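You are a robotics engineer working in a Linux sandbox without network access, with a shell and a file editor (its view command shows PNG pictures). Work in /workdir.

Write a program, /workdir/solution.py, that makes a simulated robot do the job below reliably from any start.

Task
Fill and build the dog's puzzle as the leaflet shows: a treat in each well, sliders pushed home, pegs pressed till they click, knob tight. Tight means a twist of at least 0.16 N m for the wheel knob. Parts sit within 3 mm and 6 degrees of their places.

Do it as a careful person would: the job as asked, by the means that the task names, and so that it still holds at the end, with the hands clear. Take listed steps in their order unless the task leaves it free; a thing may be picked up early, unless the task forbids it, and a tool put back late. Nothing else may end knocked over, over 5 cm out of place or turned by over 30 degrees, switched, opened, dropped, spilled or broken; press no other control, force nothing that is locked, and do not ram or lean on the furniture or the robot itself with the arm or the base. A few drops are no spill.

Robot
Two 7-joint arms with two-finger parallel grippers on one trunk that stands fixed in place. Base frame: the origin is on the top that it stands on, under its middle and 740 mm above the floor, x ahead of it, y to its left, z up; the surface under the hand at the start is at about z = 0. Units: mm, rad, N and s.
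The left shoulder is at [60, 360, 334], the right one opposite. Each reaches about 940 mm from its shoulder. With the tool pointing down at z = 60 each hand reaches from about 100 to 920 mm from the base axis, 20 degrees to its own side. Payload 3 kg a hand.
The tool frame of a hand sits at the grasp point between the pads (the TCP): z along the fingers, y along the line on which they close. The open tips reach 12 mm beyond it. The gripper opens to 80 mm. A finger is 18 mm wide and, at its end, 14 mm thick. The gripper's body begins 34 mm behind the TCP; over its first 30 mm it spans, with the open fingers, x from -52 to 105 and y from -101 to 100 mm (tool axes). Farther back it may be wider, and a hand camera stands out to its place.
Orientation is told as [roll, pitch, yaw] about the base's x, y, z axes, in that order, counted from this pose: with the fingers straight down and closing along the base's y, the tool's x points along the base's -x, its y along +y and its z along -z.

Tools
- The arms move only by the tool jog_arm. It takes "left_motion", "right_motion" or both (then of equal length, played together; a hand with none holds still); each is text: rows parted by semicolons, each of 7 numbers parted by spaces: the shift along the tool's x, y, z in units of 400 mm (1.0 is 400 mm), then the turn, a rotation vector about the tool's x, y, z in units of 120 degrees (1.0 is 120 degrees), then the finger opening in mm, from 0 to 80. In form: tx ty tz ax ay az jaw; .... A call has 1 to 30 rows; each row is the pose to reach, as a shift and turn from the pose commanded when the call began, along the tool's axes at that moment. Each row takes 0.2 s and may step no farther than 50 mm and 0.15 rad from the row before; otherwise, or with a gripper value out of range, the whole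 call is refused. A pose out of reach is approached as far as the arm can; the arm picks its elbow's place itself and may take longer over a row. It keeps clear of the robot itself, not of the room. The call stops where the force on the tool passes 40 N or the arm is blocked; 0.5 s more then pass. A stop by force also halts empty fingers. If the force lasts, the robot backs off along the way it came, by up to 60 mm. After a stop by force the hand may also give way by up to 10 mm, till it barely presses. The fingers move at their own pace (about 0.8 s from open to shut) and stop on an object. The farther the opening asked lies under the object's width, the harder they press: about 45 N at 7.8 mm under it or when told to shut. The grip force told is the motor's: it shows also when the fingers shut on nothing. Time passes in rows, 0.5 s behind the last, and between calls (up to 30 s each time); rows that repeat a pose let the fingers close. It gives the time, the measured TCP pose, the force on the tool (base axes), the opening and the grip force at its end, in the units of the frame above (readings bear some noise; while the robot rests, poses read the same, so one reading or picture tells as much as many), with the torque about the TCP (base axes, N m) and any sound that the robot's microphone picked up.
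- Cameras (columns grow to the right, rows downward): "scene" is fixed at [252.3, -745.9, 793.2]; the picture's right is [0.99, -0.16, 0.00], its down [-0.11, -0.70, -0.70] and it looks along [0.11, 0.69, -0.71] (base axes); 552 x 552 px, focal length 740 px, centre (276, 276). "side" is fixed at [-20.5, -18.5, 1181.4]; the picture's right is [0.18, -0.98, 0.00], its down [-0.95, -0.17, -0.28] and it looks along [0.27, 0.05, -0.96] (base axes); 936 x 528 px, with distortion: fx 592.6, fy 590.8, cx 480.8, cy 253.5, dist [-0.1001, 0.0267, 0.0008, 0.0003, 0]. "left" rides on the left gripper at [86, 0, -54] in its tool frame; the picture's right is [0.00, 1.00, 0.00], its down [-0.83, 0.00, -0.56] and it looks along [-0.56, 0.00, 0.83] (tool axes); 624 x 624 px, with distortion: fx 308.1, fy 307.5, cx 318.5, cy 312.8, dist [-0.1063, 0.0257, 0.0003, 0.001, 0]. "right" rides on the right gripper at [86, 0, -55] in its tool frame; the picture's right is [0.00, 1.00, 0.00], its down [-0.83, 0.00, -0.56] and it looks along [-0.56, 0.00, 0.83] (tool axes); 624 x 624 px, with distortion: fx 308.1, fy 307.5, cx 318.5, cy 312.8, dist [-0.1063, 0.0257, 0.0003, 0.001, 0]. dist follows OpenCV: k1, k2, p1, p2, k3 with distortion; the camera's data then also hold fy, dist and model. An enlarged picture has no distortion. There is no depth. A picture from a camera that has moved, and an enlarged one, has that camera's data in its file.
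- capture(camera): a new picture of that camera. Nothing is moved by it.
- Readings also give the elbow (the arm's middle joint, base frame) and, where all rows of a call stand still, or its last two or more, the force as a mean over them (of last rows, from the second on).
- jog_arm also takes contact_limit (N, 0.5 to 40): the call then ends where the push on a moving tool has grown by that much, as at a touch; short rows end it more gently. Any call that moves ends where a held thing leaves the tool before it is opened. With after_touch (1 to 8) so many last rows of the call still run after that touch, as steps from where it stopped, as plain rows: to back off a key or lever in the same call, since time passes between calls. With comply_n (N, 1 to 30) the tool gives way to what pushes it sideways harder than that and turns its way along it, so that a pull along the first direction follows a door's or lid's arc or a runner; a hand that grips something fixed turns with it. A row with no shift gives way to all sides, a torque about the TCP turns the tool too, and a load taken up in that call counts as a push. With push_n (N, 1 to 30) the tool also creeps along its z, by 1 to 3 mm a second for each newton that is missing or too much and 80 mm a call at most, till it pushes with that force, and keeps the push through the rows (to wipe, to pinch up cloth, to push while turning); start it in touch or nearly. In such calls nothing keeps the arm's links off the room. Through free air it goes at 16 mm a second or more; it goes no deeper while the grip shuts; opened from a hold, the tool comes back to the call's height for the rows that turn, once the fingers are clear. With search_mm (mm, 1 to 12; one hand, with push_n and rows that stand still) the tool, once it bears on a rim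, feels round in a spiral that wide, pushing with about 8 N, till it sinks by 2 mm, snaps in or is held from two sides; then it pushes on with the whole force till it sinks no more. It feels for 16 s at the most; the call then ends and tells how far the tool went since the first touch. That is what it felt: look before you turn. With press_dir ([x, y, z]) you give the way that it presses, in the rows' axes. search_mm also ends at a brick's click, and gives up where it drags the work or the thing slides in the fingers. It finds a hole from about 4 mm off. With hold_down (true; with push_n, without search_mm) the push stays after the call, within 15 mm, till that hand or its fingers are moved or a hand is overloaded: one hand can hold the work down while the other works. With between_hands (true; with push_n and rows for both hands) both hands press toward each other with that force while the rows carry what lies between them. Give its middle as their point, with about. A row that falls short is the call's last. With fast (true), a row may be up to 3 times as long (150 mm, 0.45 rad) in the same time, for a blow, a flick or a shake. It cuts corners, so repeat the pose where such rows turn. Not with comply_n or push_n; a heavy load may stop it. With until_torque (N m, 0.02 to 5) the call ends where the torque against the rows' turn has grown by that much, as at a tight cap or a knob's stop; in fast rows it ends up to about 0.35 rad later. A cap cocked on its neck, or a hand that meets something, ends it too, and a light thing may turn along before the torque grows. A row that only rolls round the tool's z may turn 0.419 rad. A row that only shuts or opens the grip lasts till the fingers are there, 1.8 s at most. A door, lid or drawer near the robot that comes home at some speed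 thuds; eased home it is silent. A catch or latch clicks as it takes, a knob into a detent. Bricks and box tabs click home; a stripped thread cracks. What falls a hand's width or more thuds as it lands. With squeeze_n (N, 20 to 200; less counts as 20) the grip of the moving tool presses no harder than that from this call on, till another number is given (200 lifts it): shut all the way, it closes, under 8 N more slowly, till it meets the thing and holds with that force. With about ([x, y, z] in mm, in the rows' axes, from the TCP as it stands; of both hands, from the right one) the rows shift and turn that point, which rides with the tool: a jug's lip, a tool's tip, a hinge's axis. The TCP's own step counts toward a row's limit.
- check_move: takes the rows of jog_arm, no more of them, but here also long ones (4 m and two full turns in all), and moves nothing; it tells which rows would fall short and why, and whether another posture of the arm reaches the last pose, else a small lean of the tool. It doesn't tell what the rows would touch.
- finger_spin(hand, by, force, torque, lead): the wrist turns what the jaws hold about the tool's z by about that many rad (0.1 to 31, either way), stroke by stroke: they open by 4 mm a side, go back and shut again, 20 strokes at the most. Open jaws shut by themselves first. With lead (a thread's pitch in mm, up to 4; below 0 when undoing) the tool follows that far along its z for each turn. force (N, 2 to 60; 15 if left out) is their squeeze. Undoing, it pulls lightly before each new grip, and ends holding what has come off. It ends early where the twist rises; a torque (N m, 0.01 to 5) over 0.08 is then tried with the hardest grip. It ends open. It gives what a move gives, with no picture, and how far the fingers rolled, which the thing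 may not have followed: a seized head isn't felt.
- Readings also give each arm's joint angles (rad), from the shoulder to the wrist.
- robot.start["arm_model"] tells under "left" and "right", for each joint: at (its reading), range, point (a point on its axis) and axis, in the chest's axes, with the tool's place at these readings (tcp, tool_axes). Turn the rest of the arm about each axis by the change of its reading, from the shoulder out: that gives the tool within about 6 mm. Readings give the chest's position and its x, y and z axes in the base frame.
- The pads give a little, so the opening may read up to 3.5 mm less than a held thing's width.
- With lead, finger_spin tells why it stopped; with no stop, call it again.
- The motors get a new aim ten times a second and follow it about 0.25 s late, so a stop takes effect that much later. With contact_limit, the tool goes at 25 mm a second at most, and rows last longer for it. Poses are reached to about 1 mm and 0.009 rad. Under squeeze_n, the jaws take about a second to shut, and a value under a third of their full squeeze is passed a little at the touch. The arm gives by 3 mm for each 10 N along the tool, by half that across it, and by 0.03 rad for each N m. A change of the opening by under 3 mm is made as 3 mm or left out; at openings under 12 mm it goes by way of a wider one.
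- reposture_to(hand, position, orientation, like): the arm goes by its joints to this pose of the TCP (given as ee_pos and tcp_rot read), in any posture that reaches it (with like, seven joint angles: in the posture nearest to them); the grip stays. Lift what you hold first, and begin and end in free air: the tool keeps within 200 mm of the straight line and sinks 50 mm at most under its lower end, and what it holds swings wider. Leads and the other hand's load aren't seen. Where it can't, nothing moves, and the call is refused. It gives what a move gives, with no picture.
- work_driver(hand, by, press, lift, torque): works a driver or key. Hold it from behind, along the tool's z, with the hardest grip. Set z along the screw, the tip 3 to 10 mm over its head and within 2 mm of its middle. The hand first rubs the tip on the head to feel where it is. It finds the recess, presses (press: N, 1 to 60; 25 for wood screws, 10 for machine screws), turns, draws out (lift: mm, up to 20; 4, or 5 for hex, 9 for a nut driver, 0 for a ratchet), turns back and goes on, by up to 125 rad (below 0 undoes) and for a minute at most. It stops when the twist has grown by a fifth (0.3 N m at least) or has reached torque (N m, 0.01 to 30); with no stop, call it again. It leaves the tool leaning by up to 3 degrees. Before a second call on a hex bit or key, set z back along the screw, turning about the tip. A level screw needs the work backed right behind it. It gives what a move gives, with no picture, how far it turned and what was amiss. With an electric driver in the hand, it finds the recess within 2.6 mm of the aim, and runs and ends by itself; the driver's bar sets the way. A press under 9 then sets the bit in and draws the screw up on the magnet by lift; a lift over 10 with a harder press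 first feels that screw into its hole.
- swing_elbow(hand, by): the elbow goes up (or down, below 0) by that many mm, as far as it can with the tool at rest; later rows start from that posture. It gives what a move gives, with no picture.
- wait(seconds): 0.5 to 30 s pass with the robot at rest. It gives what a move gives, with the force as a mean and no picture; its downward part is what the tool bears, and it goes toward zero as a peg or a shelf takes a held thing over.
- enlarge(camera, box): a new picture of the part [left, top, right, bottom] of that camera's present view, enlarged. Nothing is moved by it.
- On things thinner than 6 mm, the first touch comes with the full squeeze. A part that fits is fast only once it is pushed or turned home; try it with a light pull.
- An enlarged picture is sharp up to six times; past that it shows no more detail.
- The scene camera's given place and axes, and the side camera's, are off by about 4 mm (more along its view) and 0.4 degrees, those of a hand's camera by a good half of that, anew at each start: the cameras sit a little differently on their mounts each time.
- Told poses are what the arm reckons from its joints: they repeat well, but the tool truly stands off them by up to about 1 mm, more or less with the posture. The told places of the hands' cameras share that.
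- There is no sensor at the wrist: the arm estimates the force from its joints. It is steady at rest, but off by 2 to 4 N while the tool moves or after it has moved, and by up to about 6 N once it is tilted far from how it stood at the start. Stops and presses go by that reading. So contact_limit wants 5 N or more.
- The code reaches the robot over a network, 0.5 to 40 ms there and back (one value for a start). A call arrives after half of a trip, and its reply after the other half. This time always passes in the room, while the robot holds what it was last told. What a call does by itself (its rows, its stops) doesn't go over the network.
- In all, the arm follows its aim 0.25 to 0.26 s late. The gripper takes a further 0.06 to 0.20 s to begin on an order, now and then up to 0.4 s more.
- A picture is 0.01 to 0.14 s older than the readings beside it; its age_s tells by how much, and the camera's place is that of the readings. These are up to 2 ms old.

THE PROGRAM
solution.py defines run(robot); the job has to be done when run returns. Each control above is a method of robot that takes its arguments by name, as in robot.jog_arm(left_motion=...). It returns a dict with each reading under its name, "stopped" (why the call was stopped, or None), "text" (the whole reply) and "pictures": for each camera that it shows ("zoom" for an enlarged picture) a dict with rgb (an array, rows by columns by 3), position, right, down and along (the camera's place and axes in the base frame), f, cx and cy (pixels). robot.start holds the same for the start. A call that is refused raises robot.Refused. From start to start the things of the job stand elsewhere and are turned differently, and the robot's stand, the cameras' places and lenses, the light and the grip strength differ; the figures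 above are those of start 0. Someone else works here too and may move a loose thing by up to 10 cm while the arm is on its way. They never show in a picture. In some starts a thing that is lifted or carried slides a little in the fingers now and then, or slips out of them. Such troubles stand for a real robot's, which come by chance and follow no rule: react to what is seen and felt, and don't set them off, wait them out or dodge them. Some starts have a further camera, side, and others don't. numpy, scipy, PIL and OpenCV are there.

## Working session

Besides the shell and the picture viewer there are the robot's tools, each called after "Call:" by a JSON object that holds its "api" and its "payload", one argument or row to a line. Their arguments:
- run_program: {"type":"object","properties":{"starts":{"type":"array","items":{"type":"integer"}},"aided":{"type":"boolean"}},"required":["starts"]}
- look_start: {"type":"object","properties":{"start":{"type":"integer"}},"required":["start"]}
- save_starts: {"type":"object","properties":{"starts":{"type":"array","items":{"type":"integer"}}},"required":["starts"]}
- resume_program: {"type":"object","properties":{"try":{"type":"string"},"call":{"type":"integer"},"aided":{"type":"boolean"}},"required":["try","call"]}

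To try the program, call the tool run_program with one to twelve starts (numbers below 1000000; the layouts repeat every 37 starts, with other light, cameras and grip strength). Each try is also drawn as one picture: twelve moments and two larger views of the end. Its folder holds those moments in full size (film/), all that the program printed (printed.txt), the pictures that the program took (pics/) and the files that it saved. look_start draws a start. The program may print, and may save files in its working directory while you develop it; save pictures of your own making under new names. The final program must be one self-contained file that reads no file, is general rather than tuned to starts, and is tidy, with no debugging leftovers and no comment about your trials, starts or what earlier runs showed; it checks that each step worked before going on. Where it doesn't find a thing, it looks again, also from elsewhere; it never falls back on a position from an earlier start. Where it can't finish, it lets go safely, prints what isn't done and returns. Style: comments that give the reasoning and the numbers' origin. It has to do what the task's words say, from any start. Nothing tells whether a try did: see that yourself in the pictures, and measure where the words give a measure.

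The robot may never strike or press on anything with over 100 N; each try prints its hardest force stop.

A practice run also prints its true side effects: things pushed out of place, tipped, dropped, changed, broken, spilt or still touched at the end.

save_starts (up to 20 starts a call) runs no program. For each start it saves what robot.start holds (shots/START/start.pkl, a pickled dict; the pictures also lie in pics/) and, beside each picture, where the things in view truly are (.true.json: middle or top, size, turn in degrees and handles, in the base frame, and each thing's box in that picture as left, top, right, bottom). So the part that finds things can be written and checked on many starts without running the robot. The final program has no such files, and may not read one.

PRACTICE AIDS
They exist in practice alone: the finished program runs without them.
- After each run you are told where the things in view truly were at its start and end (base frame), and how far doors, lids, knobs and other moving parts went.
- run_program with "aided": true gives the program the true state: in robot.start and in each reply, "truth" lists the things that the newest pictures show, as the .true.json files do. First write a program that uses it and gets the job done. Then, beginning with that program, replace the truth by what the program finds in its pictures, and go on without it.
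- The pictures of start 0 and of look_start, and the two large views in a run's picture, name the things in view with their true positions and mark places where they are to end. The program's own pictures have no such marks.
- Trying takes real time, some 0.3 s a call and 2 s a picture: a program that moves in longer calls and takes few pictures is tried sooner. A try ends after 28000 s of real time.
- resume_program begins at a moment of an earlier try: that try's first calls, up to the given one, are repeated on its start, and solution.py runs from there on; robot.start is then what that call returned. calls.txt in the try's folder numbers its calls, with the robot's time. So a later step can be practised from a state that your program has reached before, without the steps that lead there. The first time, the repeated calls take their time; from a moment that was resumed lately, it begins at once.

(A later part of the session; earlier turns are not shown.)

```bash
cd /workdir; cat src/j_job.py
```

```text
# ---------------------------------------------------------------------------------------------
# The leaflet's steps
# ---------------------------------------------------------------------------------------------

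TRIES = 12
KNOB_TORQUE = 0.25  # N m: the 0.16 asked for, and half as much again for the reading's error
KNOB_RUN = 2 * math.pi * 8 / KNOB_PITCH  # rad, from the thread's start down to the collar
KNOB_SPIN = 7.5  # rad a call: three strokes of the wrist
HANDLE = 13.0  # from a slider's middle to the end of its handle


class Job(Worker):
    """Does the leaflet's steps and checks each of them."""

    def __init__(self, robot):
        super().__init__(robot)
        self.mishaps = (Trouble, robot.Refused, np.linalg.LinAlgError, cv2.error)
        self.fast = set()  # the places whose parts were felt to go on, in or under something
        self.screwed = 0.0  # how far the knob has been turned on its thread
        self.done, self.doubtful = set(), set()

    # Putting a part in

    def goal(self, place, attempt):
        board, shape = self.scene.board, place.kind.shape
        goal = Goal(board.to_base(place.entry), board.yaw if place.kind.period else None)
        if shape is TREAT:
            # The fingers don't fit into a well, so a treat is let go in the well's mouth, or
            # between the lips of a channel, and falls the rest. It lands in the middle only
            # if it is level then, and if the camera has had its top in sight.
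            goal.slack, goal.give, goal.leans = BOARD_TOP + 8 - WELL_FLOOR, 0.12, (-0.3, 1.1)
            goal.either_end = attempt > 2  # better on its head than not in the well at all
        elif shape is PEG:
            goal.slack = 1.5
        elif shape is KNOB:  # the wrist has to turn it about its own axis
            goal.leans, goal.slop, goal.give = (0, 0), 0.04, 0.02
        return goal

    def fetch(self, place, attempt):
        """Gives a hand that holds the place's part in a way that suits the place."""
        if self.active.load:
            return self.active
        kind, goal = place.kind, self.goal(place, attempt)
        things = [thing for thing in self.scene.loose if thing.kind is kind]
        if not things:
            raise Trouble(f"no {kind.name} is to be seen")
        plans = [self.planner(thing).plan(thing, goal, direct_only=True) for thing in things]
        thing = things[np.argmin([plan.cost if plan else math.inf for plan in plans])]
        for _ in range(4):
            try:
                hand, stop = self.take(thing, goal)
            except Impasse:
                self.make_room(thing)
                raise
            if stop is None:
                return hand
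            thing = self.set_down(hand, stop)
        raise Trouble(f"the {kind.name} can't be turned the right way")

    def insert(self, hand, place, attempt):
        put = self.bring(hand, lambda: self.goal(place, attempt), on_board=True)
        shape, seat = place.kind.shape, put.tool.middle[2]
        if shape is KNOB and np.linalg.norm(hand.load.pose.middle[:2]) > 2.5:
            raise Misfit("the knob sits too far off the wrist's axis")
        short = self.lower(put, seat + max(0, place.rim - hand.load.carried_by(put.tool).foot) + 4)
        # Where a part has met the rim, a light push in a spiral finds the way in. That would
        # dent a treat, and it can turn the wheel, which therefore gets a new look first. The
        # knob goes only 3 mm over the post, too little to tell, so it always feels its way.
        if shape is KNOB or (short > 1.5 and shape is not TREAT
                             and (shape is not WHEEL or attempt)):
            hand.go(hold=1, push_n=8, search_mm=3.5, press_dir=(hand.aim_axes.T @ -UP).tolist())
            short = hand.position[2] - seat
        if short > (1.2 if shape is TREAT else 2.0):  # a treat that touches the rim would tumble
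            raise Trouble(f"the {place.kind.name} stays {short:.1f} mm above its seat")
        self.scene.placed[place.name], hand.load = place.thing(place.entry), None
        if shape is KNOB:  # half a turn makes the thread take before the fingers let go
            self.screwed = hand.spin(math.pi, KNOB_TORQUE)[0]
        elif shape in (WHEEL, COLLAR):
            self.fast.add(place.name)
        self.let_go(put)

    # Checking a part

    def stands_proud(self, place):
        """Whether a peg or the knob has yet to go down; its height is open till then."""
        return self.scene.placed[place.name].foot > place.home[2] + 1

    def likeliest(self, place, view):
        """The part's pose by colour, along what freedom it has in its place; None if not found."""
        pose, kind = self.scene.placed[place.name].pose, place.kind
        twists, materials = [np.zeros(6)], kind.materials
        points = kind.shape.rings[-1] * [0.75, 0.75, 1]
        if kind.shape is WHEEL:  # the board and a treat show through its window
            twists = [np.r_[0, 0, 0, 0.05 * step * UP] for step in range(-63, 63)]
            points = 0.8 * WHEEL.window + 0.2 * WHEEL.window.mean(0)
            materials = ("teal", "black", *SHADED_TREAT)
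        elif kind.shape is SLIDER:
            twists = [np.r_[0, y - pose.middle[1], 0, 0, 0, 0] for y in range(-70, 64, 2)]
            points = 0.85 * SLIDER.hull[::8]
        poses = [pose.moved(twist).carried_by(self.scene.board) for twist in twists]
        shares = share(view, np.array([pose.to_base(points) for pose in poses]), *materials)
        best = np.argmax(shares - 0.001 * np.abs(twists) @ [1, 1, 1, WINDOW, WINDOW, WINDOW])
        return poses[best] if shares[best] > 0.3 else None

    def inspect(self, place, hand, view, covers):
        """The part's pose in the board's frame, if this view shows it in its place."""
        scene, shape = self.scene, place.kind.shape
        believed = scene.placed[place.name].pose
        if shape is TREAT:
            return believed if scene.shows_treat(view, place) else None
        start = self.likeliest(place, view)
        if not start:
            return None
        zoom = hand.zoom(view, start.middle, shape)
        freedom = shifts(2 * X_AXIS, 2 * Y_AXIS) + (swings(0.1 * UP) if shape is SLIDER else [])
        pose, score = fit([zoom], shape, start, freedom, (5, 2), covers, above=BOARD_TOP + 0.5)
        if shape is WHEEL:
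            pose = fit_window(zoom, pose, covers)[0]
        pose = pose.seen_from(scene.board)
        # A part that sits too high also seems shifted, by half as much, to a slanting camera.
        off = np.linalg.norm((pose.middle - believed.middle)[:1 if shape is SLIDER else 2])
        return pose if score > 0.3 and off < (6 if self.stands_proud(place) else 2.5) else None

    def measure(self, place):
        """The part's pose in the board's frame, or None if two clear views don't show it there."""
        scene, shape = self.scene, place.kind.shape
        thing = scene.placed[place.name]
        face = thing.pose.to_base(WHEEL.window if shape is WHEEL else 0.75 * shape.rings[-1])
        hand, eyes, misses = self.active, [], 0
        while misses < 2:
            if len(eyes) > 5:
                raise Trouble(f"the {place.name} is hidden from all sides")
            middle = scene.board.to_base(face.mean(0))
            sight = hand.eye - middle
            if eyes or not np.linalg.norm(sight[:2]) < sight[2] < 280:
                hand = self.viewpoint(middle, eyes)
            eyes.append(hand.eye)
            view, covers = self.see_board(hand), scene.higher_than(thing.top)
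            if view and view.shows(scene.board.to_base(face), covers) > 0.7:
                pose = self.inspect(place, hand, view, covers)
                if pose:
                    return pose
                misses += 1
        return None

    def check(self, place):
        """The part's pose in the board's frame. One that isn't there has to be searched for,
        unless it is held fast: to pull at that would lift the board."""
        pose = self.measure(place)
        self.doubtful.discard(place.name)
        if not pose and place.name not in self.fast:
            del self.scene.placed[place.name]
            raise Trouble(f"the {place.name} is not seen in its place")
        if not pose:
            self.doubtful.add(place.name)
        return pose or self.scene.placed[place.name].pose

    # Bringing a part home

    def reach_with_fingers(self, place, ways):
        """Brings shut fingers above the start of the best of the straight ways over a part.

        ways() gives the TCP's starts, its ends and the tool's axes, where the board now is.
        """
        def choose():
            planner, (*ends, axes) = self.planner(self.scene.placed[place.name]), ways()
            pairs = [pair for hand in self.hands for pair in
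                     zip(*(planner.stances(hand, row, axes, 0, 0, 0.5) for row in ends))]
            return handiest(replace(start, cost=start.cost + end.cost, onward=(end.tool,))
                            for start, end in pairs if start and end)

        stance = self.home_in(choose, self.see_board, jaw=0)
        if not stance:
            raise Impasse(f"no hand reaches the {place.name}")
        return stance, stance.onward[0].middle

    def push_home(self, place, seen):
        """Pushes a slider by its handle from behind, which leaves it free to follow its rails."""
        x, tips = place.home[0], BOARD_TOP + 14.5  # over the lips, and 12 mm down the handle

        def ways():
            board = self.scene.board
            axes = np.array([attitude(board.yaw + quarter * math.pi / 2, lean)
                             for quarter in range(4) for lean in GRIP_LEANS[[0, 1, 2, 3, 6]]])
            pads = np.einsum("nij,mj->nmi", axes, box((-9, 9), (-14, 14), spread(-9, 12)))
            heights = tips - pads[..., 2].min(1)
            bearing = pads[..., 2] + heights[:, None] < BOARD_TOP + SLIDER.height
            lead = np.where(bearing, pads @ board.axes[:, 1], -np.inf).max(1)
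            return *(board.to_base(np.column_stack([0 * lead + x, y - HANDLE - lead, heights]))
                     for y in (seen.middle[1] - 5, SLIDER_HOME)), axes

        start, end = self.reach_with_fingers(place, ways)
        hand, forward = start.hand, self.scene.board.axes[:, 1]
        if self.lower(start, start.tool.middle[2] + 18) > 2:
            raise Trouble(f"the fingers met something behind the {place.name}")
        self.fast.add(place.name)
        # The board itself slides at 8 N, so the last stretch is slow and ends at a touch.
        if apart(start.tool.middle, end) > 8:
            hand.go(end - 4 * forward, step=5, touching=True, contact_limit=GUARD)
        hand.go(end + 1.2 * forward, step=1, touching=True, contact_limit=5)
        reached = SLIDER_HOME + min(0, (hand.position - end) @ forward)
        self.scene.placed[place.name] = place.thing((x, reached, BOARD_TOP))
        hand.go(hand.aim - 5 * forward)
        self.rise(hand, start.hover)

    def press_home(self, place):
        """Presses a peg on its top till it clicks."""
        def ways():
            leans = np.tile(GRIP_LEANS[:3], len(YAWS))
            axes = np.array([attitude(YAWS[k // 3], lean) for k, lean in enumerate(leans)])
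            tips = np.array([[-9.0 * (lean > 0), 0, 12] for lean in leans])  # what touches first
            top = self.scene.board.to_base(place.entry + PEG.height * UP)
            start = top - np.einsum("nij,nj->ni", axes, tips)
            return start + 2 * UP, start - 6 * UP, axes

        start, end = self.reach_with_fingers(place, ways)
        hand = start.hand
        if self.lower(start, start.tool.middle[2] + 12) > 2:
            raise Trouble(f"the {place.name} stands too high to be in its hole")
        # The arm gives under the push, so each deeper aim adds about 6 N, up to the 40 N stop.
        # It also slips aside, which cocks the peg: the aim yields to that, at 1.5 mm for 10 N.
        aim, idle = end.copy(), hand.force
        for _ in range(8):
            reply = hand.go(aim, step=1.5, touching=True)
            clicked = "snap" in reply["text"]
            if clicked or reply["stopped"]:
                break
            aim = aim + np.clip(0.15 * (hand.force - idle), -1, 1) * [1, 1, 0] - 2.5 * UP
        # A peg that is down, without the click being heard now, has clicked before.
        if clicked or hand.position[2] < end[2] + 2:
            self.scene.placed[place.name] = place.thing(place.home)
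        else:  # it stands askew, and may yield to a push from another side
            self.refused.append(start)
        if clicked:
            self.fast.add(place.name)
        self.rise(hand, start.hover)

    def regrip(self, place, foot):
        """Brings open fingers straight down past the knob, round a part that is on the post."""
        stack = [thing for thing in self.scene.placed.values()
                 if apart(thing.pose.middle, POST) < 5 and thing.foot > place.home[2] - 1]

        def choose():
            grips = self.planner(*stack).grips(place.thing(foot).carried_by(self.scene.board))
            return next((grip for grip in grips if grip.tool.axes[2, 2] < -0.999), None)

        grip = self.home_in(choose, self.see_board, jaw=2 * KNOB.radius + APPROACH)
        if not grip:
            raise Impasse(f"no hand reaches the {place.name} from straight above")
        if self.lower(grip, POST_TOP + 35) > 2:
            raise Trouble(f"the fingers met something beside the {place.name}")
        grip.hand.width = 2 * KNOB.radius + 2
        return grip

    def turn_wheel(self, place, seen):
        grip = self.regrip(place, place.home)
        hand = grip.hand
        hand.go(jaw=0, touching=True, squeeze_n=20)
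        hand.go(axes=turn_z(-seen.yaw) @ hand.aim_axes, touching=True)
        self.let_go(grip)

    def tighten(self, place):
        """Screws the knob down its thread till the twist rises.

        One that gets stiff before half of its run sits askew, and one that never does has not
        taken the thread: either is taken off again.
        """
        grip = self.regrip(place, np.mean([place.home, place.entry], 0))
        hand, stiff = grip.hand, False
        hand.go(touching=True, squeeze_n=200)  # the last turn needs the hardest grip
        while not stiff and self.screwed < 1.5 * KNOB_RUN:
            self.screwed += KNOB_SPIN  # counted beforehand, should the call be broken off
            rolled, stiff = hand.spin(KNOB_SPIN, KNOB_TORQUE)
            self.screwed += max(rolled, 0 if stiff else math.pi) - KNOB_SPIN
        if stiff and self.screwed > KNOB_RUN / 2:
            self.scene.placed[place.name] = place.thing(place.home)
            self.fast.add(place.name)
            self.let_go(grip)
            return
        for _ in range(4):
            self.screwed = max(0.0, self.screwed - abs(hand.spin(-31.0, 2 * KNOB_TORQUE)[0]))
            if hand.gap < grip.width + 1:  # undoing ends with the fingers shut on what came off
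                knob = self.scene.placed.pop(place.name).carried_by(self.scene.board)
                hand.load, hand.jaw = Thing(knob.kind, knob.pose.seen_from(hand.tool)), 0.0
                raise Misfit("the knob did not run down its thread")
        raise Trouble("the knob neither gets tight nor comes off")

    def correction(self, place, seen):
        """What a part that is on the board still needs, or None."""
        shape = place.kind.shape
        if shape is SLIDER and seen.middle[1] < SLIDER_HOME - 1.8:  # the camera errs by 1 mm
            return lambda: self.push_home(place, seen)
        if shape is WHEEL and abs(seen.yaw) > 0.05:  # half of the 6 degrees allowed
            return lambda: self.turn_wheel(place, seen)
        if self.stands_proud(place):
            return lambda: self.press_home(place) if shape is PEG else self.tighten(place)
        return None

    # The whole job

    def fill(self, place, attempt):
        """One step of the leaflet, taken up wherever an earlier attempt left it."""
        scene, kind = self.scene, place.kind
        if attempt == TRIES // 2 and not self.active.load:  # something may have been misread
            scene.loose.clear()
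            self.get_bearings(1)
        if place.name not in scene.placed and not self.active.load:
            at_hand = any(thing.kind is kind for thing in scene.loose)
            if not at_hand or (attempt and scene.missing(kind) > 0):  # one may have been dropped
                self.search(kind, thorough=not at_hand)
        if place.name not in scene.placed:
            self.insert(self.fetch(place, attempt), place, attempt)
        for _ in range(3):
            correction = self.correction(place, self.check(place))
            if not correction:
                return
            correction()
        raise Trouble(f"the {place.name} is not home yet")

    def persist(self, what, step):
        """Runs a step till it works, and tells if it did. Each new attempt looks anew."""
        for attempt in range(TRIES):
            if attempt % 4 == 0:  # what the arms refuse depends on the posture they come from
                self.refused.clear()
            try:
                step(attempt)
                return True
            except Impasse as trouble:
                print(f"{what}: {trouble}")
                self.refused.clear()
                self.tidy_up(unload=False, park=attempt % 2 == 1)
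            except self.mishaps as trouble:
                print(f"{what}: {trouble}")
                self.tidy_up(unload=isinstance(trouble, Misfit) or attempt % 3 == 2)
        return False

    def tidy_up(self, unload, park=False):
        for _ in range(3):
            try:
                self.recover()
                if unload and self.active.load:
                    self.set_down(self.active)
                if park:
                    self.park(self.active)
                return
            except self.mishaps as trouble:
                print(trouble)

    def work(self):
        """Goes through the leaflet, then looks once more at all that can still be seen."""
        if not self.persist("looking round", self.get_bearings):
            return
        in_sight = [place for place in PLACES if place.kind.shape not in (TREAT, COLLAR)]
        for place in PLACES + in_sight:
            self.done.discard(place.name)
            if self.persist(place.name, lambda attempt, place=place: self.fill(place, attempt)):
                self.done.add(place.name)
            elif place.name not in self.fast:  # the later steps would shut a gap in
                return

    def withdraw(self):
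        self.tidy_up(unload=True)
        for hand in sorted(self.hands, key=lambda hand: hand is not self.active):
            with contextlib.suppress(*self.mishaps):
                self.park(hand)

    def report(self):
        left = [place.name for place in PLACES if place.name not in self.done]
        print("Not done: " + ", ".join(left) if left else "The puzzle is filled and built.")
        if self.doubtful:
            print("Felt to go home, but not seen there: " + ", ".join(sorted(self.doubtful)))


def run(robot):
    job = Job(robot)
    try:
        job.work()
    finally:
        job.withdraw()
        job.report()
```

```bash
cd /workdir; cat src/i_worker.py
```

```text
# ---------------------------------------------------------------------------------------------
# Looking round, travelling, taking and setting down
# ---------------------------------------------------------------------------------------------

# TCP x, y (for the left hand), z and lean for looking over the table. A lean of 0.6 points the
# camera straight down. The first sees a whole half; the others see behind and between things.
LOOKOUTS = [(540, 370, 420, 0.45), (470, 600, 340, 0.5), (420, 0, 360, 0.35),
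            (330, 620, 260, 0.75), (600, 150, 340, 0.3), (400, 60, 300, 0.75)]
# Heights to travel at, and insets (see Arm.corners). The knob's top is at 89, the leaflet's at 245.
AIRWAYS = [(0, 0), (90, 0), (130, 0), (180, 0), (130, 0.4), (260, 0), (260, 0.4), (330, 0.8)]
IN_THE_OPEN = np.array([420.0, 0.0, 0.0])  # away from the shoulders, the mast and the leaflet
SURE, LIKELY = 0.45, 0.3  # a part in plain view scores over 0.5, a look-alike up to 0.4
GUARD = 8.0  # N; the force reading is off by up to 4 N while the tool moves


class Worker:
    """Both hands, what they have seen, and the moves that every step is made of."""

    def __init__(self, robot):
        self.link = Link(robot)
        self.hands = [Hand(self.link, name) for name in ("left", "right")]
        self.active = self.hands[0]  # one hand works at a time, while the other is parked
        self.scene = Scene()
        self.refused = []  # stances that turned out not to work

    def planner(self, *without):
        return Planner(self.scene, self.hands, self.refused, without)

    # Travelling

    def ways(self, hand, goal, lowest):
        """The corners of the ways that clear everything, the lowest first, or of the least bad."""
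        if self.scene.board is None:
            yield hand.corners(goal, AIRWAYS[-1][0], 0)
            return
        relief = Relief(self.scene.bodies())
        points = [HAND_BODY, finger_points(0, max(hand.gap, 40))]
        points = np.vstack(points + ([np.vstack(hand.load.bodies())[::4]] if hand.load else []))
        if apart(hand.aim, goal.middle) > 150:  # things may have been moved into a long way
            lowest = max(lowest, 130)
        best, least = None, math.inf
        for height, inset in dict.fromkeys((max(z, lowest), inset) for z, inset in AIRWAYS):
            corners = hand.corners(goal, height, inset)
            positions, axes = map(np.array, zip(*hand.route(corners, 0.15)))
            # Fast rows cut corners, so the way needs more headroom than its ends have.
            ends = np.minimum(*(np.linalg.norm(positions - end, axis=1)
                                for end in (hand.aim, goal.middle)))
            lack = relief.lowest(positions, axes, points)[1] + np.minimum(ends / 3, 15)
            fault = max(0, (lack - positions[:, 2]).max())
            fault += 30 * (hand.chain.solve(positions[::3], axes[::3])[1].min() < 0)
            if fault < least:
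                best, least = corners, fault
            if not fault:
                yield corners
        if least:
            yield best

    def course(self, hand, goal, jaw, lowest, then):
        """Rows to the goal, and whether the robot can run them and go on to the poses after."""
        for corners in self.ways(hand, goal, lowest):
            poses = [(*pose, jaw) for pose in hand.route(corners, 0.7)]
            if not hand.falls_short(poses + [(pose.middle, pose.axes, jaw) for pose in then]):
                return poses, True
        return poses, False

    def fly(self, hand, goal, jaw=None, lowest=0, then=(), insist=False):
        """Goes to a pose through free air. Tells whether the robot can."""
        hand.raise_elbow()
        jaw = hand.jaw if jaw is None else jaw
        poses, possible = self.course(hand, goal, jaw, lowest, then)
        leaving = apart(hand.aim, goal.middle) > 100
        if (hand.twist > 0.7 and not possible) or (hand.twist > 1.5 and leaving):
            self.rise(hand, 180)
            self.rise(hand, 280, UP + level(heading(IN_THE_OPEN - hand.aim)))
            hand.untwist()
            hand.parked = False
            poses, possible = self.course(hand, goal, jaw, lowest, then)
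        if possible or insist:
            hand.parked = False
            stopped = hand.play(poses, fast=True)["stopped"]
            if stopped and not insist:
                raise Trouble(f"the {hand.name} hand was stopped on its way: {stopped}")
        return possible

    def park(self, hand):
        """Out to its own side and above the leaflet, clear of the other arm."""
        if not hand.parked:
            goal = Pose(*hand.pose_at((420, 0.9 * hand.side, 350, 0, 0)))
            self.fly(hand, goal, lowest=200, insist=True)
            hand.parked = np.linalg.norm(hand.position - goal.middle) < 100

    def travel(self, hand, goal, jaw=None, lowest=0, then=()):
        self.park(self.hands[hand is self.hands[0]])
        self.active = hand
        return self.fly(hand, goal, jaw, lowest, then)

    def approach(self, stance, jaw=None):
        """Goes to the height above a stance. One that doesn't get there isn't tried again."""
        self.refused.append(stance)
        if not self.travel(stance.hand, stance.above, jaw, then=[stance.tool, *stance.onward]):
            return False
        self.refused.pop()
        return True

    def home_in(self, choose, look, jaw=None):
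        """Goes above the chosen stance, looks and chooses anew, till the hand is above it already.

        Gives that stance, or None when there is none to choose.
        """
        looker = None
        for _ in range(30):
            stance = choose()
            if stance is None or (stance.hand is looker and stance.is_near()):
                return stance
            if self.approach(stance, jaw):
                looker = stance.hand if look(stance.hand) else None
                if not looker:
                    self.refused.append(stance)
        return None

    def rise(self, hand, height, way=UP):
        if hand.aim[2] < height:
            hand.go(hand.aim + (height - hand.aim[2]) * way, step=35)

    def lower(self, stance, clear):
        """Comes down into a stance, feeling its way below the clear height.

        Gives how far above it the hand stays. Guarded rows run at 25 mm/s, so with the arm's
        lag and give a touch ends below 35 N.
        """
        hand, tool = stance.hand, stance.tool
        poses = hand.straight(stance.at(hand.aim[2]), tool.axes)
        clear = hand.aim[2] if stance.slanting else np.clip(clear, tool.middle[2] + 5, hand.aim[2])
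        heights = np.linspace(hand.aim[2], clear, math.ceil((hand.aim[2] - clear) / 25) + 1)
        poses += [(stance.at(height), tool.axes, hand.jaw) for height in heights[1:]]
        if hand.play(poses)["stopped"] or OUT_OF_REACH == hand.go(
                tool.middle, tool.axes, step=5, touching=True, contact_limit=GUARD)["stopped"]:
            self.refused.append(stance)
            raise Trouble(f"the {hand.name} hand can't come down there")
        return hand.position[2] - tool.middle[2]

    # Looking

    def lookout(self, hand, number, shift=0.0):
        x, y, z, lean = LOOKOUTS[number]
        goal = Pose(np.array([x - shift, hand.side * y, z]), attitude(0, lean))
        return self.travel(hand, goal, 80, lowest=min(z, 330))

    def viewpoint(self, point, unlike=()):
        """Brings a camera to look steeply down on a point, from close by and from a new side."""
        axes = [attitude(yaw, lean) for yaw in YAWS for lean in (0.3, 0.6)]

        def choose():
            planner, places = self.planner(), [point + 25 * UP] * len(axes)
            return handiest(
                stance for hand in self.hands
                for stance in filter(None, planner.stances(hand, places, axes, 0, 50, 80))
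                if all(apart(stance.above.to_base(hand.seat), eye) > 60 for eye in unlike))

        if not self.home_in(choose, lambda hand: True, jaw=50):
            raise Impasse("no hand gets a close view")
        return self.active

    def over_board(self, hand):
        """200 mm above the board a camera sees all of it."""
        away = self.scene.board.middle - hand.chain.shoulder
        radius = np.clip(math.hypot(*away[:2]), 380, 720)
        for shy in (0, 30, 60):  # a radius nearer the middle of the reach, should the arm balk
            goal = hand.pose_at((radius + np.sign(550 - radius) * shy, heading(away), 200, 0, 0))
            if self.travel(hand, Pose(*goal), None if hand.load else 80, lowest=200):
                break

    def get_bearings(self, attempt):
        """Gauges both cameras and finds the table, the board, the obstacles and the parts."""
        views = []
        for hand, number in zip([*self.hands, self.hands[1]], (0, 0, 2)):
            if not self.lookout(hand, number, shift=25.0 * (attempt % 4)):
                raise Trouble(f"the {hand.name} hand doesn't get a view of the table")
            views.append(hand.look(gauge=number == 0))
        self.scene.find_table(views)
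        self.scene.find_board(views)
        self.scene.find_fixtures(views)
        self.take_stock(self.active, views[-1])
        for hand in self.hands[::-1]:
            for number in (0, 1):
                if self.lookout(hand, number):
                    self.take_stock(hand, hand.look())
        for hand in self.hands:  # parts close to the mast and the shoulders
            for number in (5, 3):
                if any(map(self.scene.missing, KINDS.values())) and self.lookout(hand, number):
                    self.take_stock(hand, hand.look())

    def take_stock(self, hand, view, on_board=False, least=SURE):
        """Forgets what is gone from a view, and looks closely at what may be a missing part."""
        scene = self.scene
        scene.forget_gone(view)
        if on_board:
            scene.note_fallen_treats(view)
        for kind in KINDS.values():
            places = scene.sightings(view, kind, on_board) if scene.missing(kind) > 0 else []
            for place in places[:scene.missing(kind) + 2]:
                if scene.missing(kind) > 0:
                    thing = locate(hand.zoom(view, place, kind.shape), kind, place,
                                   scene.floors(place), least)
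                    if thing and not scene.twin(thing):
                        scene.loose.append(thing)

    def search(self, kind, thorough):
        """Looks from more and more places, and on the board too, till one more such part shows."""
        missing = self.scene.missing(kind)

        def shows_one(hand, least=SURE):
            self.take_stock(hand, hand.look(), True, least)
            return self.scene.missing(kind) < missing

        if shows_one(self.active):
            return
        self.over_board(self.active)
        with contextlib.suppress(Trouble):  # were it moved, its parts would pass for loose ones
            self.see_board(self.active)
        if shows_one(self.active):
            return
        rounds = [((0, 2, 1), SURE), ((3, 4, 5), SURE), ((0, 2), LIKELY)]
        for numbers, least in rounds if thorough else rounds[:1]:
            for hand in sorted(self.hands, key=lambda hand: hand.parked):
                if any(self.lookout(hand, number) and shows_one(hand, least) for number in numbers):
                    return

    def see_board(self, hand):
        """Measures the board with this hand's camera, which cancels most of the arm's error.

        Gives the view, or None if the hand had to go up to find the board again. A good fit
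        scores about 0.8; a weak one counts only if it confirms what is known.
        """
        scene, view = self.scene, hand.look()
        board, score = scene.fit_board([view], scene.board, hand.covers())
        change = board.seen_from(scene.board)
        confirms = np.linalg.norm(change.middle) < 2.5 and abs(change.yaw) < 0.02
        if score > (0.35 if confirms else 0.5):
            scene.board = board
            return view
        self.over_board(hand)
        scene.find_board([hand.look()], hand.covers())
        return None

    def see_load(self, hand, view):
        """Measures how the load sits, as it can slide and turn. Tells whether it was seen."""
        thing, y = hand.carried, hand.axes[:, 1]
        shape, zoom = thing.kind.shape, hand.zoom(view, thing.pose.middle, thing.kind.shape)
        # A treat is soft: it shows as thin as the pads stand apart, which give by 0.8 mm.
        thinner = max(0, 1 - (hand.gap + 0.8) / hand.width) if shape is TREAT else 0
        squash = np.eye(3) - thinner * np.outer(y, y)
        before = Pose(thing.pose.middle, squash @ thing.pose.axes)
        sight = unit(before.middle - view.camera.middle)
        across = shifts(2 * np.cross(y, sight), 0.4 * y)
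        pose, score = fit([zoom], shape, before, across, (3, 1.5))
        # Its depth and tilt hardly show, so they are changed only for a plainly better fit.
        deep = across + shifts(3 * sight)
        free = deep + swings(0.1 * y)
        trials = [(pose, deep), (pose, free)]
        if np.linalg.norm(pose.middle - before.middle) > 1.5 or score < 0.5:
            trials += [(before.moved(np.r_[-slide * UP, swing * y]), free)
                       for slide, swing in ((5, 0), (0, 0.3), (0, -0.3))]
        for start, freedom in trials:
            trial = fit([zoom], shape, start, freedom, (5, 1.5))
            pose, score = trial if trial[1] > score + 0.04 else (pose, score)
        if score > 0.25:
            axes = Rotation.from_matrix(np.linalg.solve(squash, pose.axes)).as_matrix()
            hand.load = Thing(thing.kind, Pose(pose.middle, axes).seen_from(hand.tool))
        return score > 0.25

    def see_again(self, hand, thing):
        view = hand.look()
        self.take_stock(hand, view)
        if thing in self.scene.loose:
            self.scene.loose.remove(thing)
            place = thing.pose.middle
            seen = locate(hand.zoom(view, place, thing.kind.shape), thing.kind, place,
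                          self.scene.floors(place), LIKELY, thing.pose)
            if seen and not self.scene.twin(seen):
                thing.pose = seen.pose
                self.scene.loose.append(thing)
                return
        raise Trouble(f"the {thing.kind.name} is no longer where it was seen")

    # Taking and setting down

    def take(self, thing, goal):
        """Picks a thing up, for a goal if it has one. Gives the hand, and any stopover."""
        looker = None  # the hand that has just had a close look at the thing
        for _ in range(80):
            planner = self.planner(thing)
            plan = (goal and planner.plan(thing, goal)) or planner.rescue(thing)
            if not plan:
                if looker:
                    break
                looker = self.viewpoint(thing.pose.middle)
            elif plan.grip.hand is not looker or not plan.grip.is_near():
                if not self.approach(plan.grip, min(80, plan.grip.width + APPROACH)):
                    continue
                looker = plan.grip.hand
            else:
                self.grip(plan, thing)
                return looker, plan.stop
            try:
                self.see_again(looker, thing)
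            except Trouble:  # it has been moved, or else it can't be seen from here
                self.refused += [plan.grip] if plan else []
                raise
        raise Impasse(f"no hand can take the {thing.kind.name} where it lies")

    def grip(self, plan, thing):
        stance, hand, name = plan.grip, plan.grip.hand, thing.kind.name
        hand.jaw = min(80, stance.width + APPROACH)
        short = self.lower(stance, thing.top + 20)
        self.scene.loose.remove(thing)
        if short > 2:
            self.refused.append(stance)
            self.rise(hand, stance.hover, stance.way_out)
            raise Trouble(f"the fingers met something on their way down to the {name}")
        # A treat is food: it gets the lightest squeeze that there is.
        hand.go(jaw=0, touching=True, squeeze_n=20 if name == "treat" else 40)
        gap = hand.gap
        hand.width = max(gap, stance.width)
        # The pads give by up to 3.5 mm; any other opening means a miss or a wrong hold.
        if not (-4 < gap - stance.width < 1.5 if plan.square else gap > 10):
            self.refused.append(stance)
            self.let_go(stance)
            raise Trouble(f"the fingers stopped at {gap:.0f} mm, not on the {name}")
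        middle = hand.tool.to_own(thing.pose.middle) * [1, 0, 1]  # closing has centred it
        hand.load = Thing(thing.kind, Pose(middle, stance.tool.axes.T @ thing.pose.axes))
        self.rise(hand, stance.hover + 10, stance.way_out)

    def bring(self, hand, goal_now, on_board):
        """Carries the load to above its goal and gives the stance to put it there."""
        name = hand.load.kind.name

        def choose():
            planner, terms = self.planner(), (hand, hand.load, hand.width, goal_now())
            return handiest(planner.puts(*terms) or planner.puts(*terms, eased=True))

        def look(_hand):
            view = self.see_board(hand) if on_board else hand.look()
            if view and not self.see_load(hand, view) and on_board:
                raise Misfit(f"the {name} is not made out between the fingers")
            return view

        put = self.home_in(choose, look)
        if not put:
            raise Misfit(f"the {name} can't be put there as it is held")
        return put

    def let_go(self, stance):
        hand = stance.hand
        hand.load = None
        hand.go(jaw=min(80, hand.width + RELEASE), touching=True)
        self.rise(hand, stance.hover, stance.way_out)

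    def set_down(self, hand, planned=None):
        """Puts the load on the table: at its planned stopover, else wherever and however it can."""
        kind = hand.load.kind
        stops = list(self.planner().stopovers(kind, math.pi, hand.position))
        stops += [replace(stop, slack=15, slop=math.pi, leans=(0, 0)) for stop in stops]
        for stop in filter(None, [planned, *stops]):
            with contextlib.suppress(Misfit):
                put = self.bring(hand, lambda stop=stop: stop, on_board=False)
                break
        else:
            raise Trouble(f"there is no place to set the {kind.name} down")
        self.lower(put, put.tool.middle[2] + 15)
        pose = hand.carried.pose
        axes = pose.axes if stop.tilt else turn_z(pose.yaw if kind.period else 0)
        self.let_go(put)
        thing = Thing(kind, kind.resting(pose.middle, axes, 0))
        self.scene.loose.append(thing)
        self.see_again(hand, thing)
        return thing

    def make_room(self, thing):
        """Moves a part aside, if one keeps the hands from this thing."""
        def distance(other):
            return apart(other.pose.middle, thing.pose.middle)

        near = sorted((other for other in self.scene.loose if 0 < distance(other) < 150),
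                      key=distance)
        for count, other in enumerate(near, 1):
            if self.planner(thing, *near[:count]).rescue(thing):
                self.set_down(*self.take(other, None))
                return

    def recover(self):
        """After trouble, frees the hand at work and lifts it straight up out of harm's way."""
        hand = self.active
        hand.track()
        if not hand.load and hand.gap > hand.jaw + 5:
            hand.go(jaw=min(80, hand.gap + RELEASE), touching=True)
        self.rise(hand, 160)
```

```bash
cd /workdir; cat src/a_head.py src/b_motion.py
```

```text
"""Fills and builds the dog's treat puzzle in the order of its leaflet.

Units are mm, rad, N and s. Things are found with the two hand cameras only, since the fixed
cameras stand too far off for fits of a millimetre and the side camera may be missing.
"""
import contextlib
import math
import re
from dataclasses import dataclass, replace

import cv2
import numpy as np
from scipy import ndimage
from scipy.spatial.transform import Rotation

UP = np.array([0.0, 0.0, 1.0])


class Trouble(Exception):
    """A step did not go as planned; the caller looks again and tries anew."""


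class Impasse(Trouble):
    """No stance is left that an arm reaches from its present posture."""


class Misfit(Trouble):
    """A hand holds its load in a way that won't do; it has to be set down and taken again."""


# ---------------------------------------------------------------------------------------------
# Small geometry
# ---------------------------------------------------------------------------------------------

FINGERS_DOWN = np.diag([-1.0, 1.0, -1.0])  # the tool's axes at roll = pitch = yaw = 0


def turn(rotvec):
    return Rotation.from_rotvec(rotvec).as_matrix()


def rotvec_of(matrix):
    return Rotation.from_matrix(matrix).as_rotvec()


def angle_between(axes, other):
    return np.linalg.norm(rotvec_of(axes.T @ other))


def turn_z(angle):
    c, s = math.cos(angle), math.sin(angle)
    return np.array([[c, -s, 0.0], [s, c, 0.0], [0.0, 0.0, 1.0]])


def attitude(yaw, lean=0.0):
    """Tool axes with the closing line level. A lean above 0 raises the camera's side."""
    c, s = math.cos(lean), math.sin(lean)
    return turn_z(yaw) @ np.array([[c, 0.0, s], [0.0, 1.0, 0.0], [-s, 0.0, c]]) @ FINGERS_DOWN


def yaw_and_lean(axes):
    yaw = math.atan2(-axes[0, 1], axes[1, 1])
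    along = turn_z(-yaw) @ axes[:, 2]
    return yaw, math.atan2(-along[0], -along[2])


def wrap(angle, period=2 * math.pi):
    return (angle + period / 2) % period - period / 2


def unit(vector):
    return np.asarray(vector, float) / np.linalg.norm(vector)


def level(angle):
    """The level direction at this angle from the base's x."""
    return np.array([math.cos(angle), math.sin(angle), 0.0])


def heading(vector):
    return math.atan2(vector[1], vector[0])


def apart(a, b):
    """Distance as seen from above."""
    return math.hypot(a[0] - b[0], a[1] - b[1])


# ---------------------------------------------------------------------------------------------
# The arms
# ---------------------------------------------------------------------------------------------

WRIST = 207.0  # from the TCP back to the wrist, by the arm model
OUT_OF_REACH = "out of reach"


class Chain:
    """One arm's kinematics, from robot.start["arm_model"], for many poses at a time."""

    def __init__(self, model, chest):
        self.at = np.array(model["at"])
        self.limits = np.array(model["range"])
        self.points = np.array(model["point"]) + chest
        self.axes = np.array([unit(axis) for axis in model["axis"]])
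        self.tcp = np.array(model["tcp"]) + chest
        self.tool = Rotation.from_matrix(np.array(model["tool_axes"]).T).as_matrix()
        self.shoulder = self.points[1]
        self.sense = np.sign(self.axes[0, 2])  # the two arms count their roll joints oppositely

    def forward(self, joints):
        """TCP, tool axes, and a point on and the direction of each joint's axis."""
        count = len(joints)
        spin, shift = np.tile(np.eye(3), (count, 1, 1)), np.zeros((count, 3))
        points, axes = np.zeros((count, 7, 3)), np.zeros((count, 7, 3))
        for i in range(7):
            points[:, i] = spin @ self.points[i] + shift
            axes[:, i] = spin @ self.axes[i]
            spin = spin @ turn(np.outer(joints[:, i] - self.at[i], self.axes[i]))
            shift = points[:, i] - spin @ self.points[i]
        return spin @ self.tcp + shift, spin @ self.tool, points, axes

    def solve(self, positions, axes):
        """Elbow-up joints for these poses, and how far they stay from the limits (rad).

        The third joint is held at 0, which keeps the elbow at its highest. A pose that is
        not reached gets a margin of -1.
        """
        positions, axes = np.reshape(positions, (-1, 3)), np.reshape(axes, (-1, 3, 3))
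        wrists = positions - WRIST * axes[:, :, 2]
        bearing = np.arctan2(wrists[:, 1] - self.shoulder[1], wrists[:, 0] - self.shoulder[0])
        yaws = np.arctan2(-axes[:, 0, 1], axes[:, 1, 1])
        middle = self.limits[6].mean()
        joints = np.tile([0.0, 0.2, 0.0, 2.2, 0.0, 0.8, 0.0], (len(positions), 1))
        joints[:, 0] = self.sense * bearing
        joints[:, 6] = wrap(self.sense * (bearing - yaws) - middle) + middle
        free = [0, 1, 3, 4, 5, 6]
        for _ in range(14):
            tcp, tool, points, lines = self.forward(joints)
            miss = np.hstack([(positions - tcp) / 300, rotvec_of(axes @ tool.transpose(0, 2, 1))])
            jacobian = np.concatenate([np.cross(lines, tcp[:, None] - points) / 300, lines], 2)
            jacobian = jacobian[:, free]
            normal = jacobian @ jacobian.transpose(0, 2, 1) + 1e-3 * np.eye(6)
            step = np.linalg.solve(normal, jacobian @ miss[:, :, None])[:, :, 0]
            joints[:, free] += step / np.maximum(1, np.abs(step).max(1) / 0.5)[:, None]
        margin = np.minimum(joints - self.limits[:, 0], self.limits[:, 1] - joints).min(1)
        # An elbow under 0.55 rad is close to stretched (0.47), where the arm turns sluggish.
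        margin = np.minimum(margin, joints[:, 3] - 0.55)
        return joints, np.where(np.linalg.norm(miss, axis=1) < 0.004, margin, -1.0)

    def strain(self, joints):
        """How likely the robot is to balk at these postures: 0 for easy ones, about 1 for bad.

        The bounds are where check_move begins to object: the wrist close to the mast or to the
        other arm's shoulder, bent across the forearm, or rolled far round while it reaches over
        to the other side, where the robot swings the elbow into the mast to spare the last joint.
        """
        tcp, _, points, _ = self.forward(joints)
        arm = np.stack([points[:, [3, 5]].mean(1), points[:, 5], points[:, 6], tcp], 1)[..., :2]
        mast = np.linalg.norm(arm, axis=2).min(1)
        other = np.linalg.norm(arm[:, 1:3] - self.shoulder[:2] * [1, -1], axis=2).min(1)
        across = np.interp(joints[:, 0], (0.3, 0.8), (0, 1))
        return (np.interp(mast, (60, 130), (1, 0)) + np.interp(other, (195, 245), (1, 0))
                + np.interp(abs(joints[:, 4]), (1.0, 2.0), (0, 0.6))
                + np.interp(joints[:, 6], (-2.6, -1.9), (1, 0)) * across)


class Arm:
    """Moves one hand to poses in the base frame and keeps track of what it was told."""

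    def __init__(self, link, name):
        self.link, self.name = link, name
        start = link.robot.start
        self.chain = Chain(start["arm_model"][name], np.array(start["chest position"]))
        self.jaw = float(np.clip(self.gap, 0, 80))
        self.aim, self.aim_axes = self.position, self.axes
        self.unsure = False

    def read(self, key):
        return self.link.readings[f"{self.name}_{key}"]

    @property
    def position(self):
        return np.array(self.read("ee_pos"), float)

    @property
    def axes(self):
        return Rotation.from_euler("xyz", self.read("tcp_rot")).as_matrix() @ FINGERS_DOWN

    @property
    def gap(self):
        return self.read("finger_gap")

    @property
    def force(self):
        return np.array(self.read("contact_force"), float)

    @property
    def joints(self):
        return np.array(self.read("joint angles"), float)

    @property
    def twist(self):
        """How far the shoulder or the wrist is turned out of the posture that plans assume."""
        return max(abs(self.joints[2]), abs(self.joints[4]) - 0.8)

    def rows(self, poses):
        """The poses as text. check_move needs the turns to run on past half a turn, unwrapped."""
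        lines, last = [], np.zeros(3)
        for position, axes, jaw in poses:
            shift = self.aim_axes.T @ (position - self.aim) / 400
            swing = rotvec_of(self.aim_axes.T @ axes)
            if np.linalg.norm(swing - last) > math.pi:
                swing -= 2 * math.pi * unit(swing)
            last = swing
            row = (*shift, *swing / math.radians(120), jaw)
            lines.append(" ".join(f"{value:.6f}" for value in row))
        return {f"{self.name}_motion": "; ".join(lines)}

    def track(self, share=1.0):
        """Rows count from the commanded pose, which isn't told: estimate it from readings."""
        self.aim = self.aim + share * (self.position - self.aim)
        self.aim_axes = turn(share * rotvec_of(self.axes @ self.aim_axes.T)) @ self.aim_axes

    def call(self, tool, **arguments):
        """A tool that moves this hand by itself."""
        reply = self.link.call(tool, hand=self.name, **arguments)
        self.track()
        self.unsure = True
        return reply

    def play(self, poses, touching=False, **options):
        """Runs the poses as rows. The reply's "stopped" also tells if the arm fell short."""
        for first in range(0, len(poses), 30):
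            part = poses[first:first + 30]
            reply = dict(self.link.call("jog_arm", **self.rows(part), **options))
            self.aim, self.aim_axes, self.jaw = part[-1]
            missed = (np.linalg.norm(self.position - self.aim) > 1.5
                      or angle_between(self.axes, self.aim_axes) > 0.03)
            if missed and OUT_OF_REACH in reply["text"]:
                reply["stopped"] = reply["stopped"] or OUT_OF_REACH
            if reply["stopped"] or "push_n" in options or "comply_n" in options:
                self.track()
                self.unsure = True
            elif not touching:
                # In free air a reading scatters by about 0.4 mm round the commanded pose.
                strayed = np.linalg.norm(self.position - self.aim) > 1.2
                self.track(1.0 if self.unsure or strayed else 0.3)
                self.unsure = False
            if reply["stopped"]:
                break
        return reply

    def straight(self, position=None, axes=None, jaw=None, step=40.0, swing=0.14):
        """Poses along a straight line from the aim, in steps of at most step and swing."""
        position = self.aim if position is None else np.asarray(position, float)
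        spin = np.zeros(3) if axes is None else rotvec_of(axes @ self.aim_axes.T)
        jaw = self.jaw if jaw is None else jaw
        shift = position - self.aim
        count = max(1, math.ceil(max(np.linalg.norm(shift) / step, np.linalg.norm(spin) / swing)))
        return [(self.aim + shift * k / count, turn(spin * k / count) @ self.aim_axes, jaw)
                for k in range(1, count + 1)]

    def go(self, position=None, axes=None, jaw=None, step=40.0, hold=0, **options):
        poses = self.straight(position, axes, jaw, step)
        return self.play(poses + poses[-1:] * hold, **options)

    def polar(self, position, axes, joints):
        """A pose as the wrist's radius and bearing from the shoulder, height, roll and lean."""
        yaw, lean = yaw_and_lean(axes)
        away = position - WRIST * axes[:, 2] - self.chain.shoulder
        roll = -self.chain.sense * joints[6]  # roughly; it tells which way round the wrist is
        return np.array([math.hypot(away[0], away[1]), heading(away), position[2],
                         roll + wrap(yaw - heading(away) - roll), lean])

    def pose_at(self, polar):
        radius, bearing, height, roll, lean = polar
        axes = attitude(bearing + roll, lean)
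        position = self.chain.shoulder + radius * level(bearing) + WRIST * axes[:, 2]
        position[2] = height
        return position, axes

    def corners(self, goal, height, inset):
        """The corners of a way to the goal: up, round the shoulder at this height, and down.

        Going round the shoulder keeps the wrist within its turn and the elbow from folding
        shut, which it does with the wrist nearer than about 320 mm. The inset (rad) swings the
        corners forward, away from the mast, and stands the tool upright between them.
        """
        ends = [self.polar(self.aim, self.aim_axes, self.joints),
                self.polar(goal.middle, goal.axes, self.chain.solve(goal.middle, goal.axes)[0][0])]
        vias = [end.copy() for end in ends if height]
        for via in vias:
            via[0], via[2] = np.clip(via[0], 340, 770), max(via[2], height)
            if inset:
                via[1], via[4] = via[1] - np.clip(via[1], -inset, inset), 0
        return [ends[0], *vias, ends[1]]

    def route(self, corners, pace):
        """Poses through the corners; pace is the share of the longest fast rows."""
        poses = []
        if abs(self.aim_axes[2, 1]) > 0.03:  # the corners have the closing line level
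            poses = [pose[:2] for pose in self.straight(*self.pose_at(corners[0]))]
        for a, b in zip(corners, corners[1:]):
            change = b - a
            angle = math.hypot(change[1] + change[3], change[4])
            swing = WRIST * math.hypot((change[1] + change[3]) * max(abs(a[4]), abs(b[4])),
                                       change[4])
            length = math.hypot(change[0], change[1] * max(a[0], b[0]), change[2]) + swing
            count = math.ceil(max(length / 150, angle / 0.45) / pace - 0.02)
            poses += [self.pose_at(a + change * k / count) for k in range(1, count + 1)]
        return poses or [self.pose_at(corners[-1])]

    def falls_short(self, poses):
        """Whether check_move, which also knows the robot's own body, objects to these poses."""
        picks = np.unique(np.linspace(0, len(poses) - 1, 30).astype(int))
        reply = self.link.robot.check_move(**self.rows([poses[k] for k in picks]))
        return "fall short" in reply["text"]

    def raise_elbow(self):
        """The elbow drifts sideways over many moves; it is put back up before it gets far."""
        joints, margin = self.chain.solve(self.position, self.axes)
        if margin[0] > 0.03:
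            elbows = self.chain.forward(np.array([joints[0], self.joints]))[2][:, 3]
            if np.linalg.norm(elbows[0] - elbows[1]) > 110:
                self.call("swing_elbow", by=float(elbows[0][2] - elbows[1][2]))

    def untwist(self):
        """Goes by the joints into the elbow-up posture, high over the table and straight ahead.

        The robot refuses to change its posture by much at once, so this takes small steps:
        first up, then round, then the wrist. The upper arm keeps a slant, as its roll can't be
        steered while it stands upright. Steps that would sweep low over the table are left out.
        """
        slant = math.copysign(0.35, self.joints[1])
        home = np.array([0, slant, 0, 1.5, 0, math.pi - 1.5 - slant, 0])
        for group, floor in (([1, 3], self.position[2] - 20), ([0, 2], 300), ([4, 5, 6], 300)):
            start, goal = self.joints, self.joints
            goal[group] = home[group]
            steps = np.linspace(start, goal, math.ceil(abs(goal - start).max() / 0.4) + 1)[1:]
            for joints, position, axes in zip(steps, *self.chain.forward(steps)[:2]):
                orientation = Rotation.from_matrix(axes @ FINGERS_DOWN).as_euler("xyz")
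                with contextlib.suppress(self.link.robot.Refused):  # the next step may get through
                    if position[2] > min(floor, 300) and self.call(
                            "reposture_to", position=position.tolist(),
                            orientation=orientation.tolist(), like=joints.tolist())["stopped"]:
                        raise Trouble(f"the {self.name} arm met something while it untwisted")


class Link:
    """The robot, with its latest readings."""

    def __init__(self, robot):
        self.robot = robot
        self.readings = dict(robot.start)

    def call(self, tool, **arguments):
        reply = getattr(self.robot, tool)(**arguments)
        self.readings.update(reply)
        return reply
```

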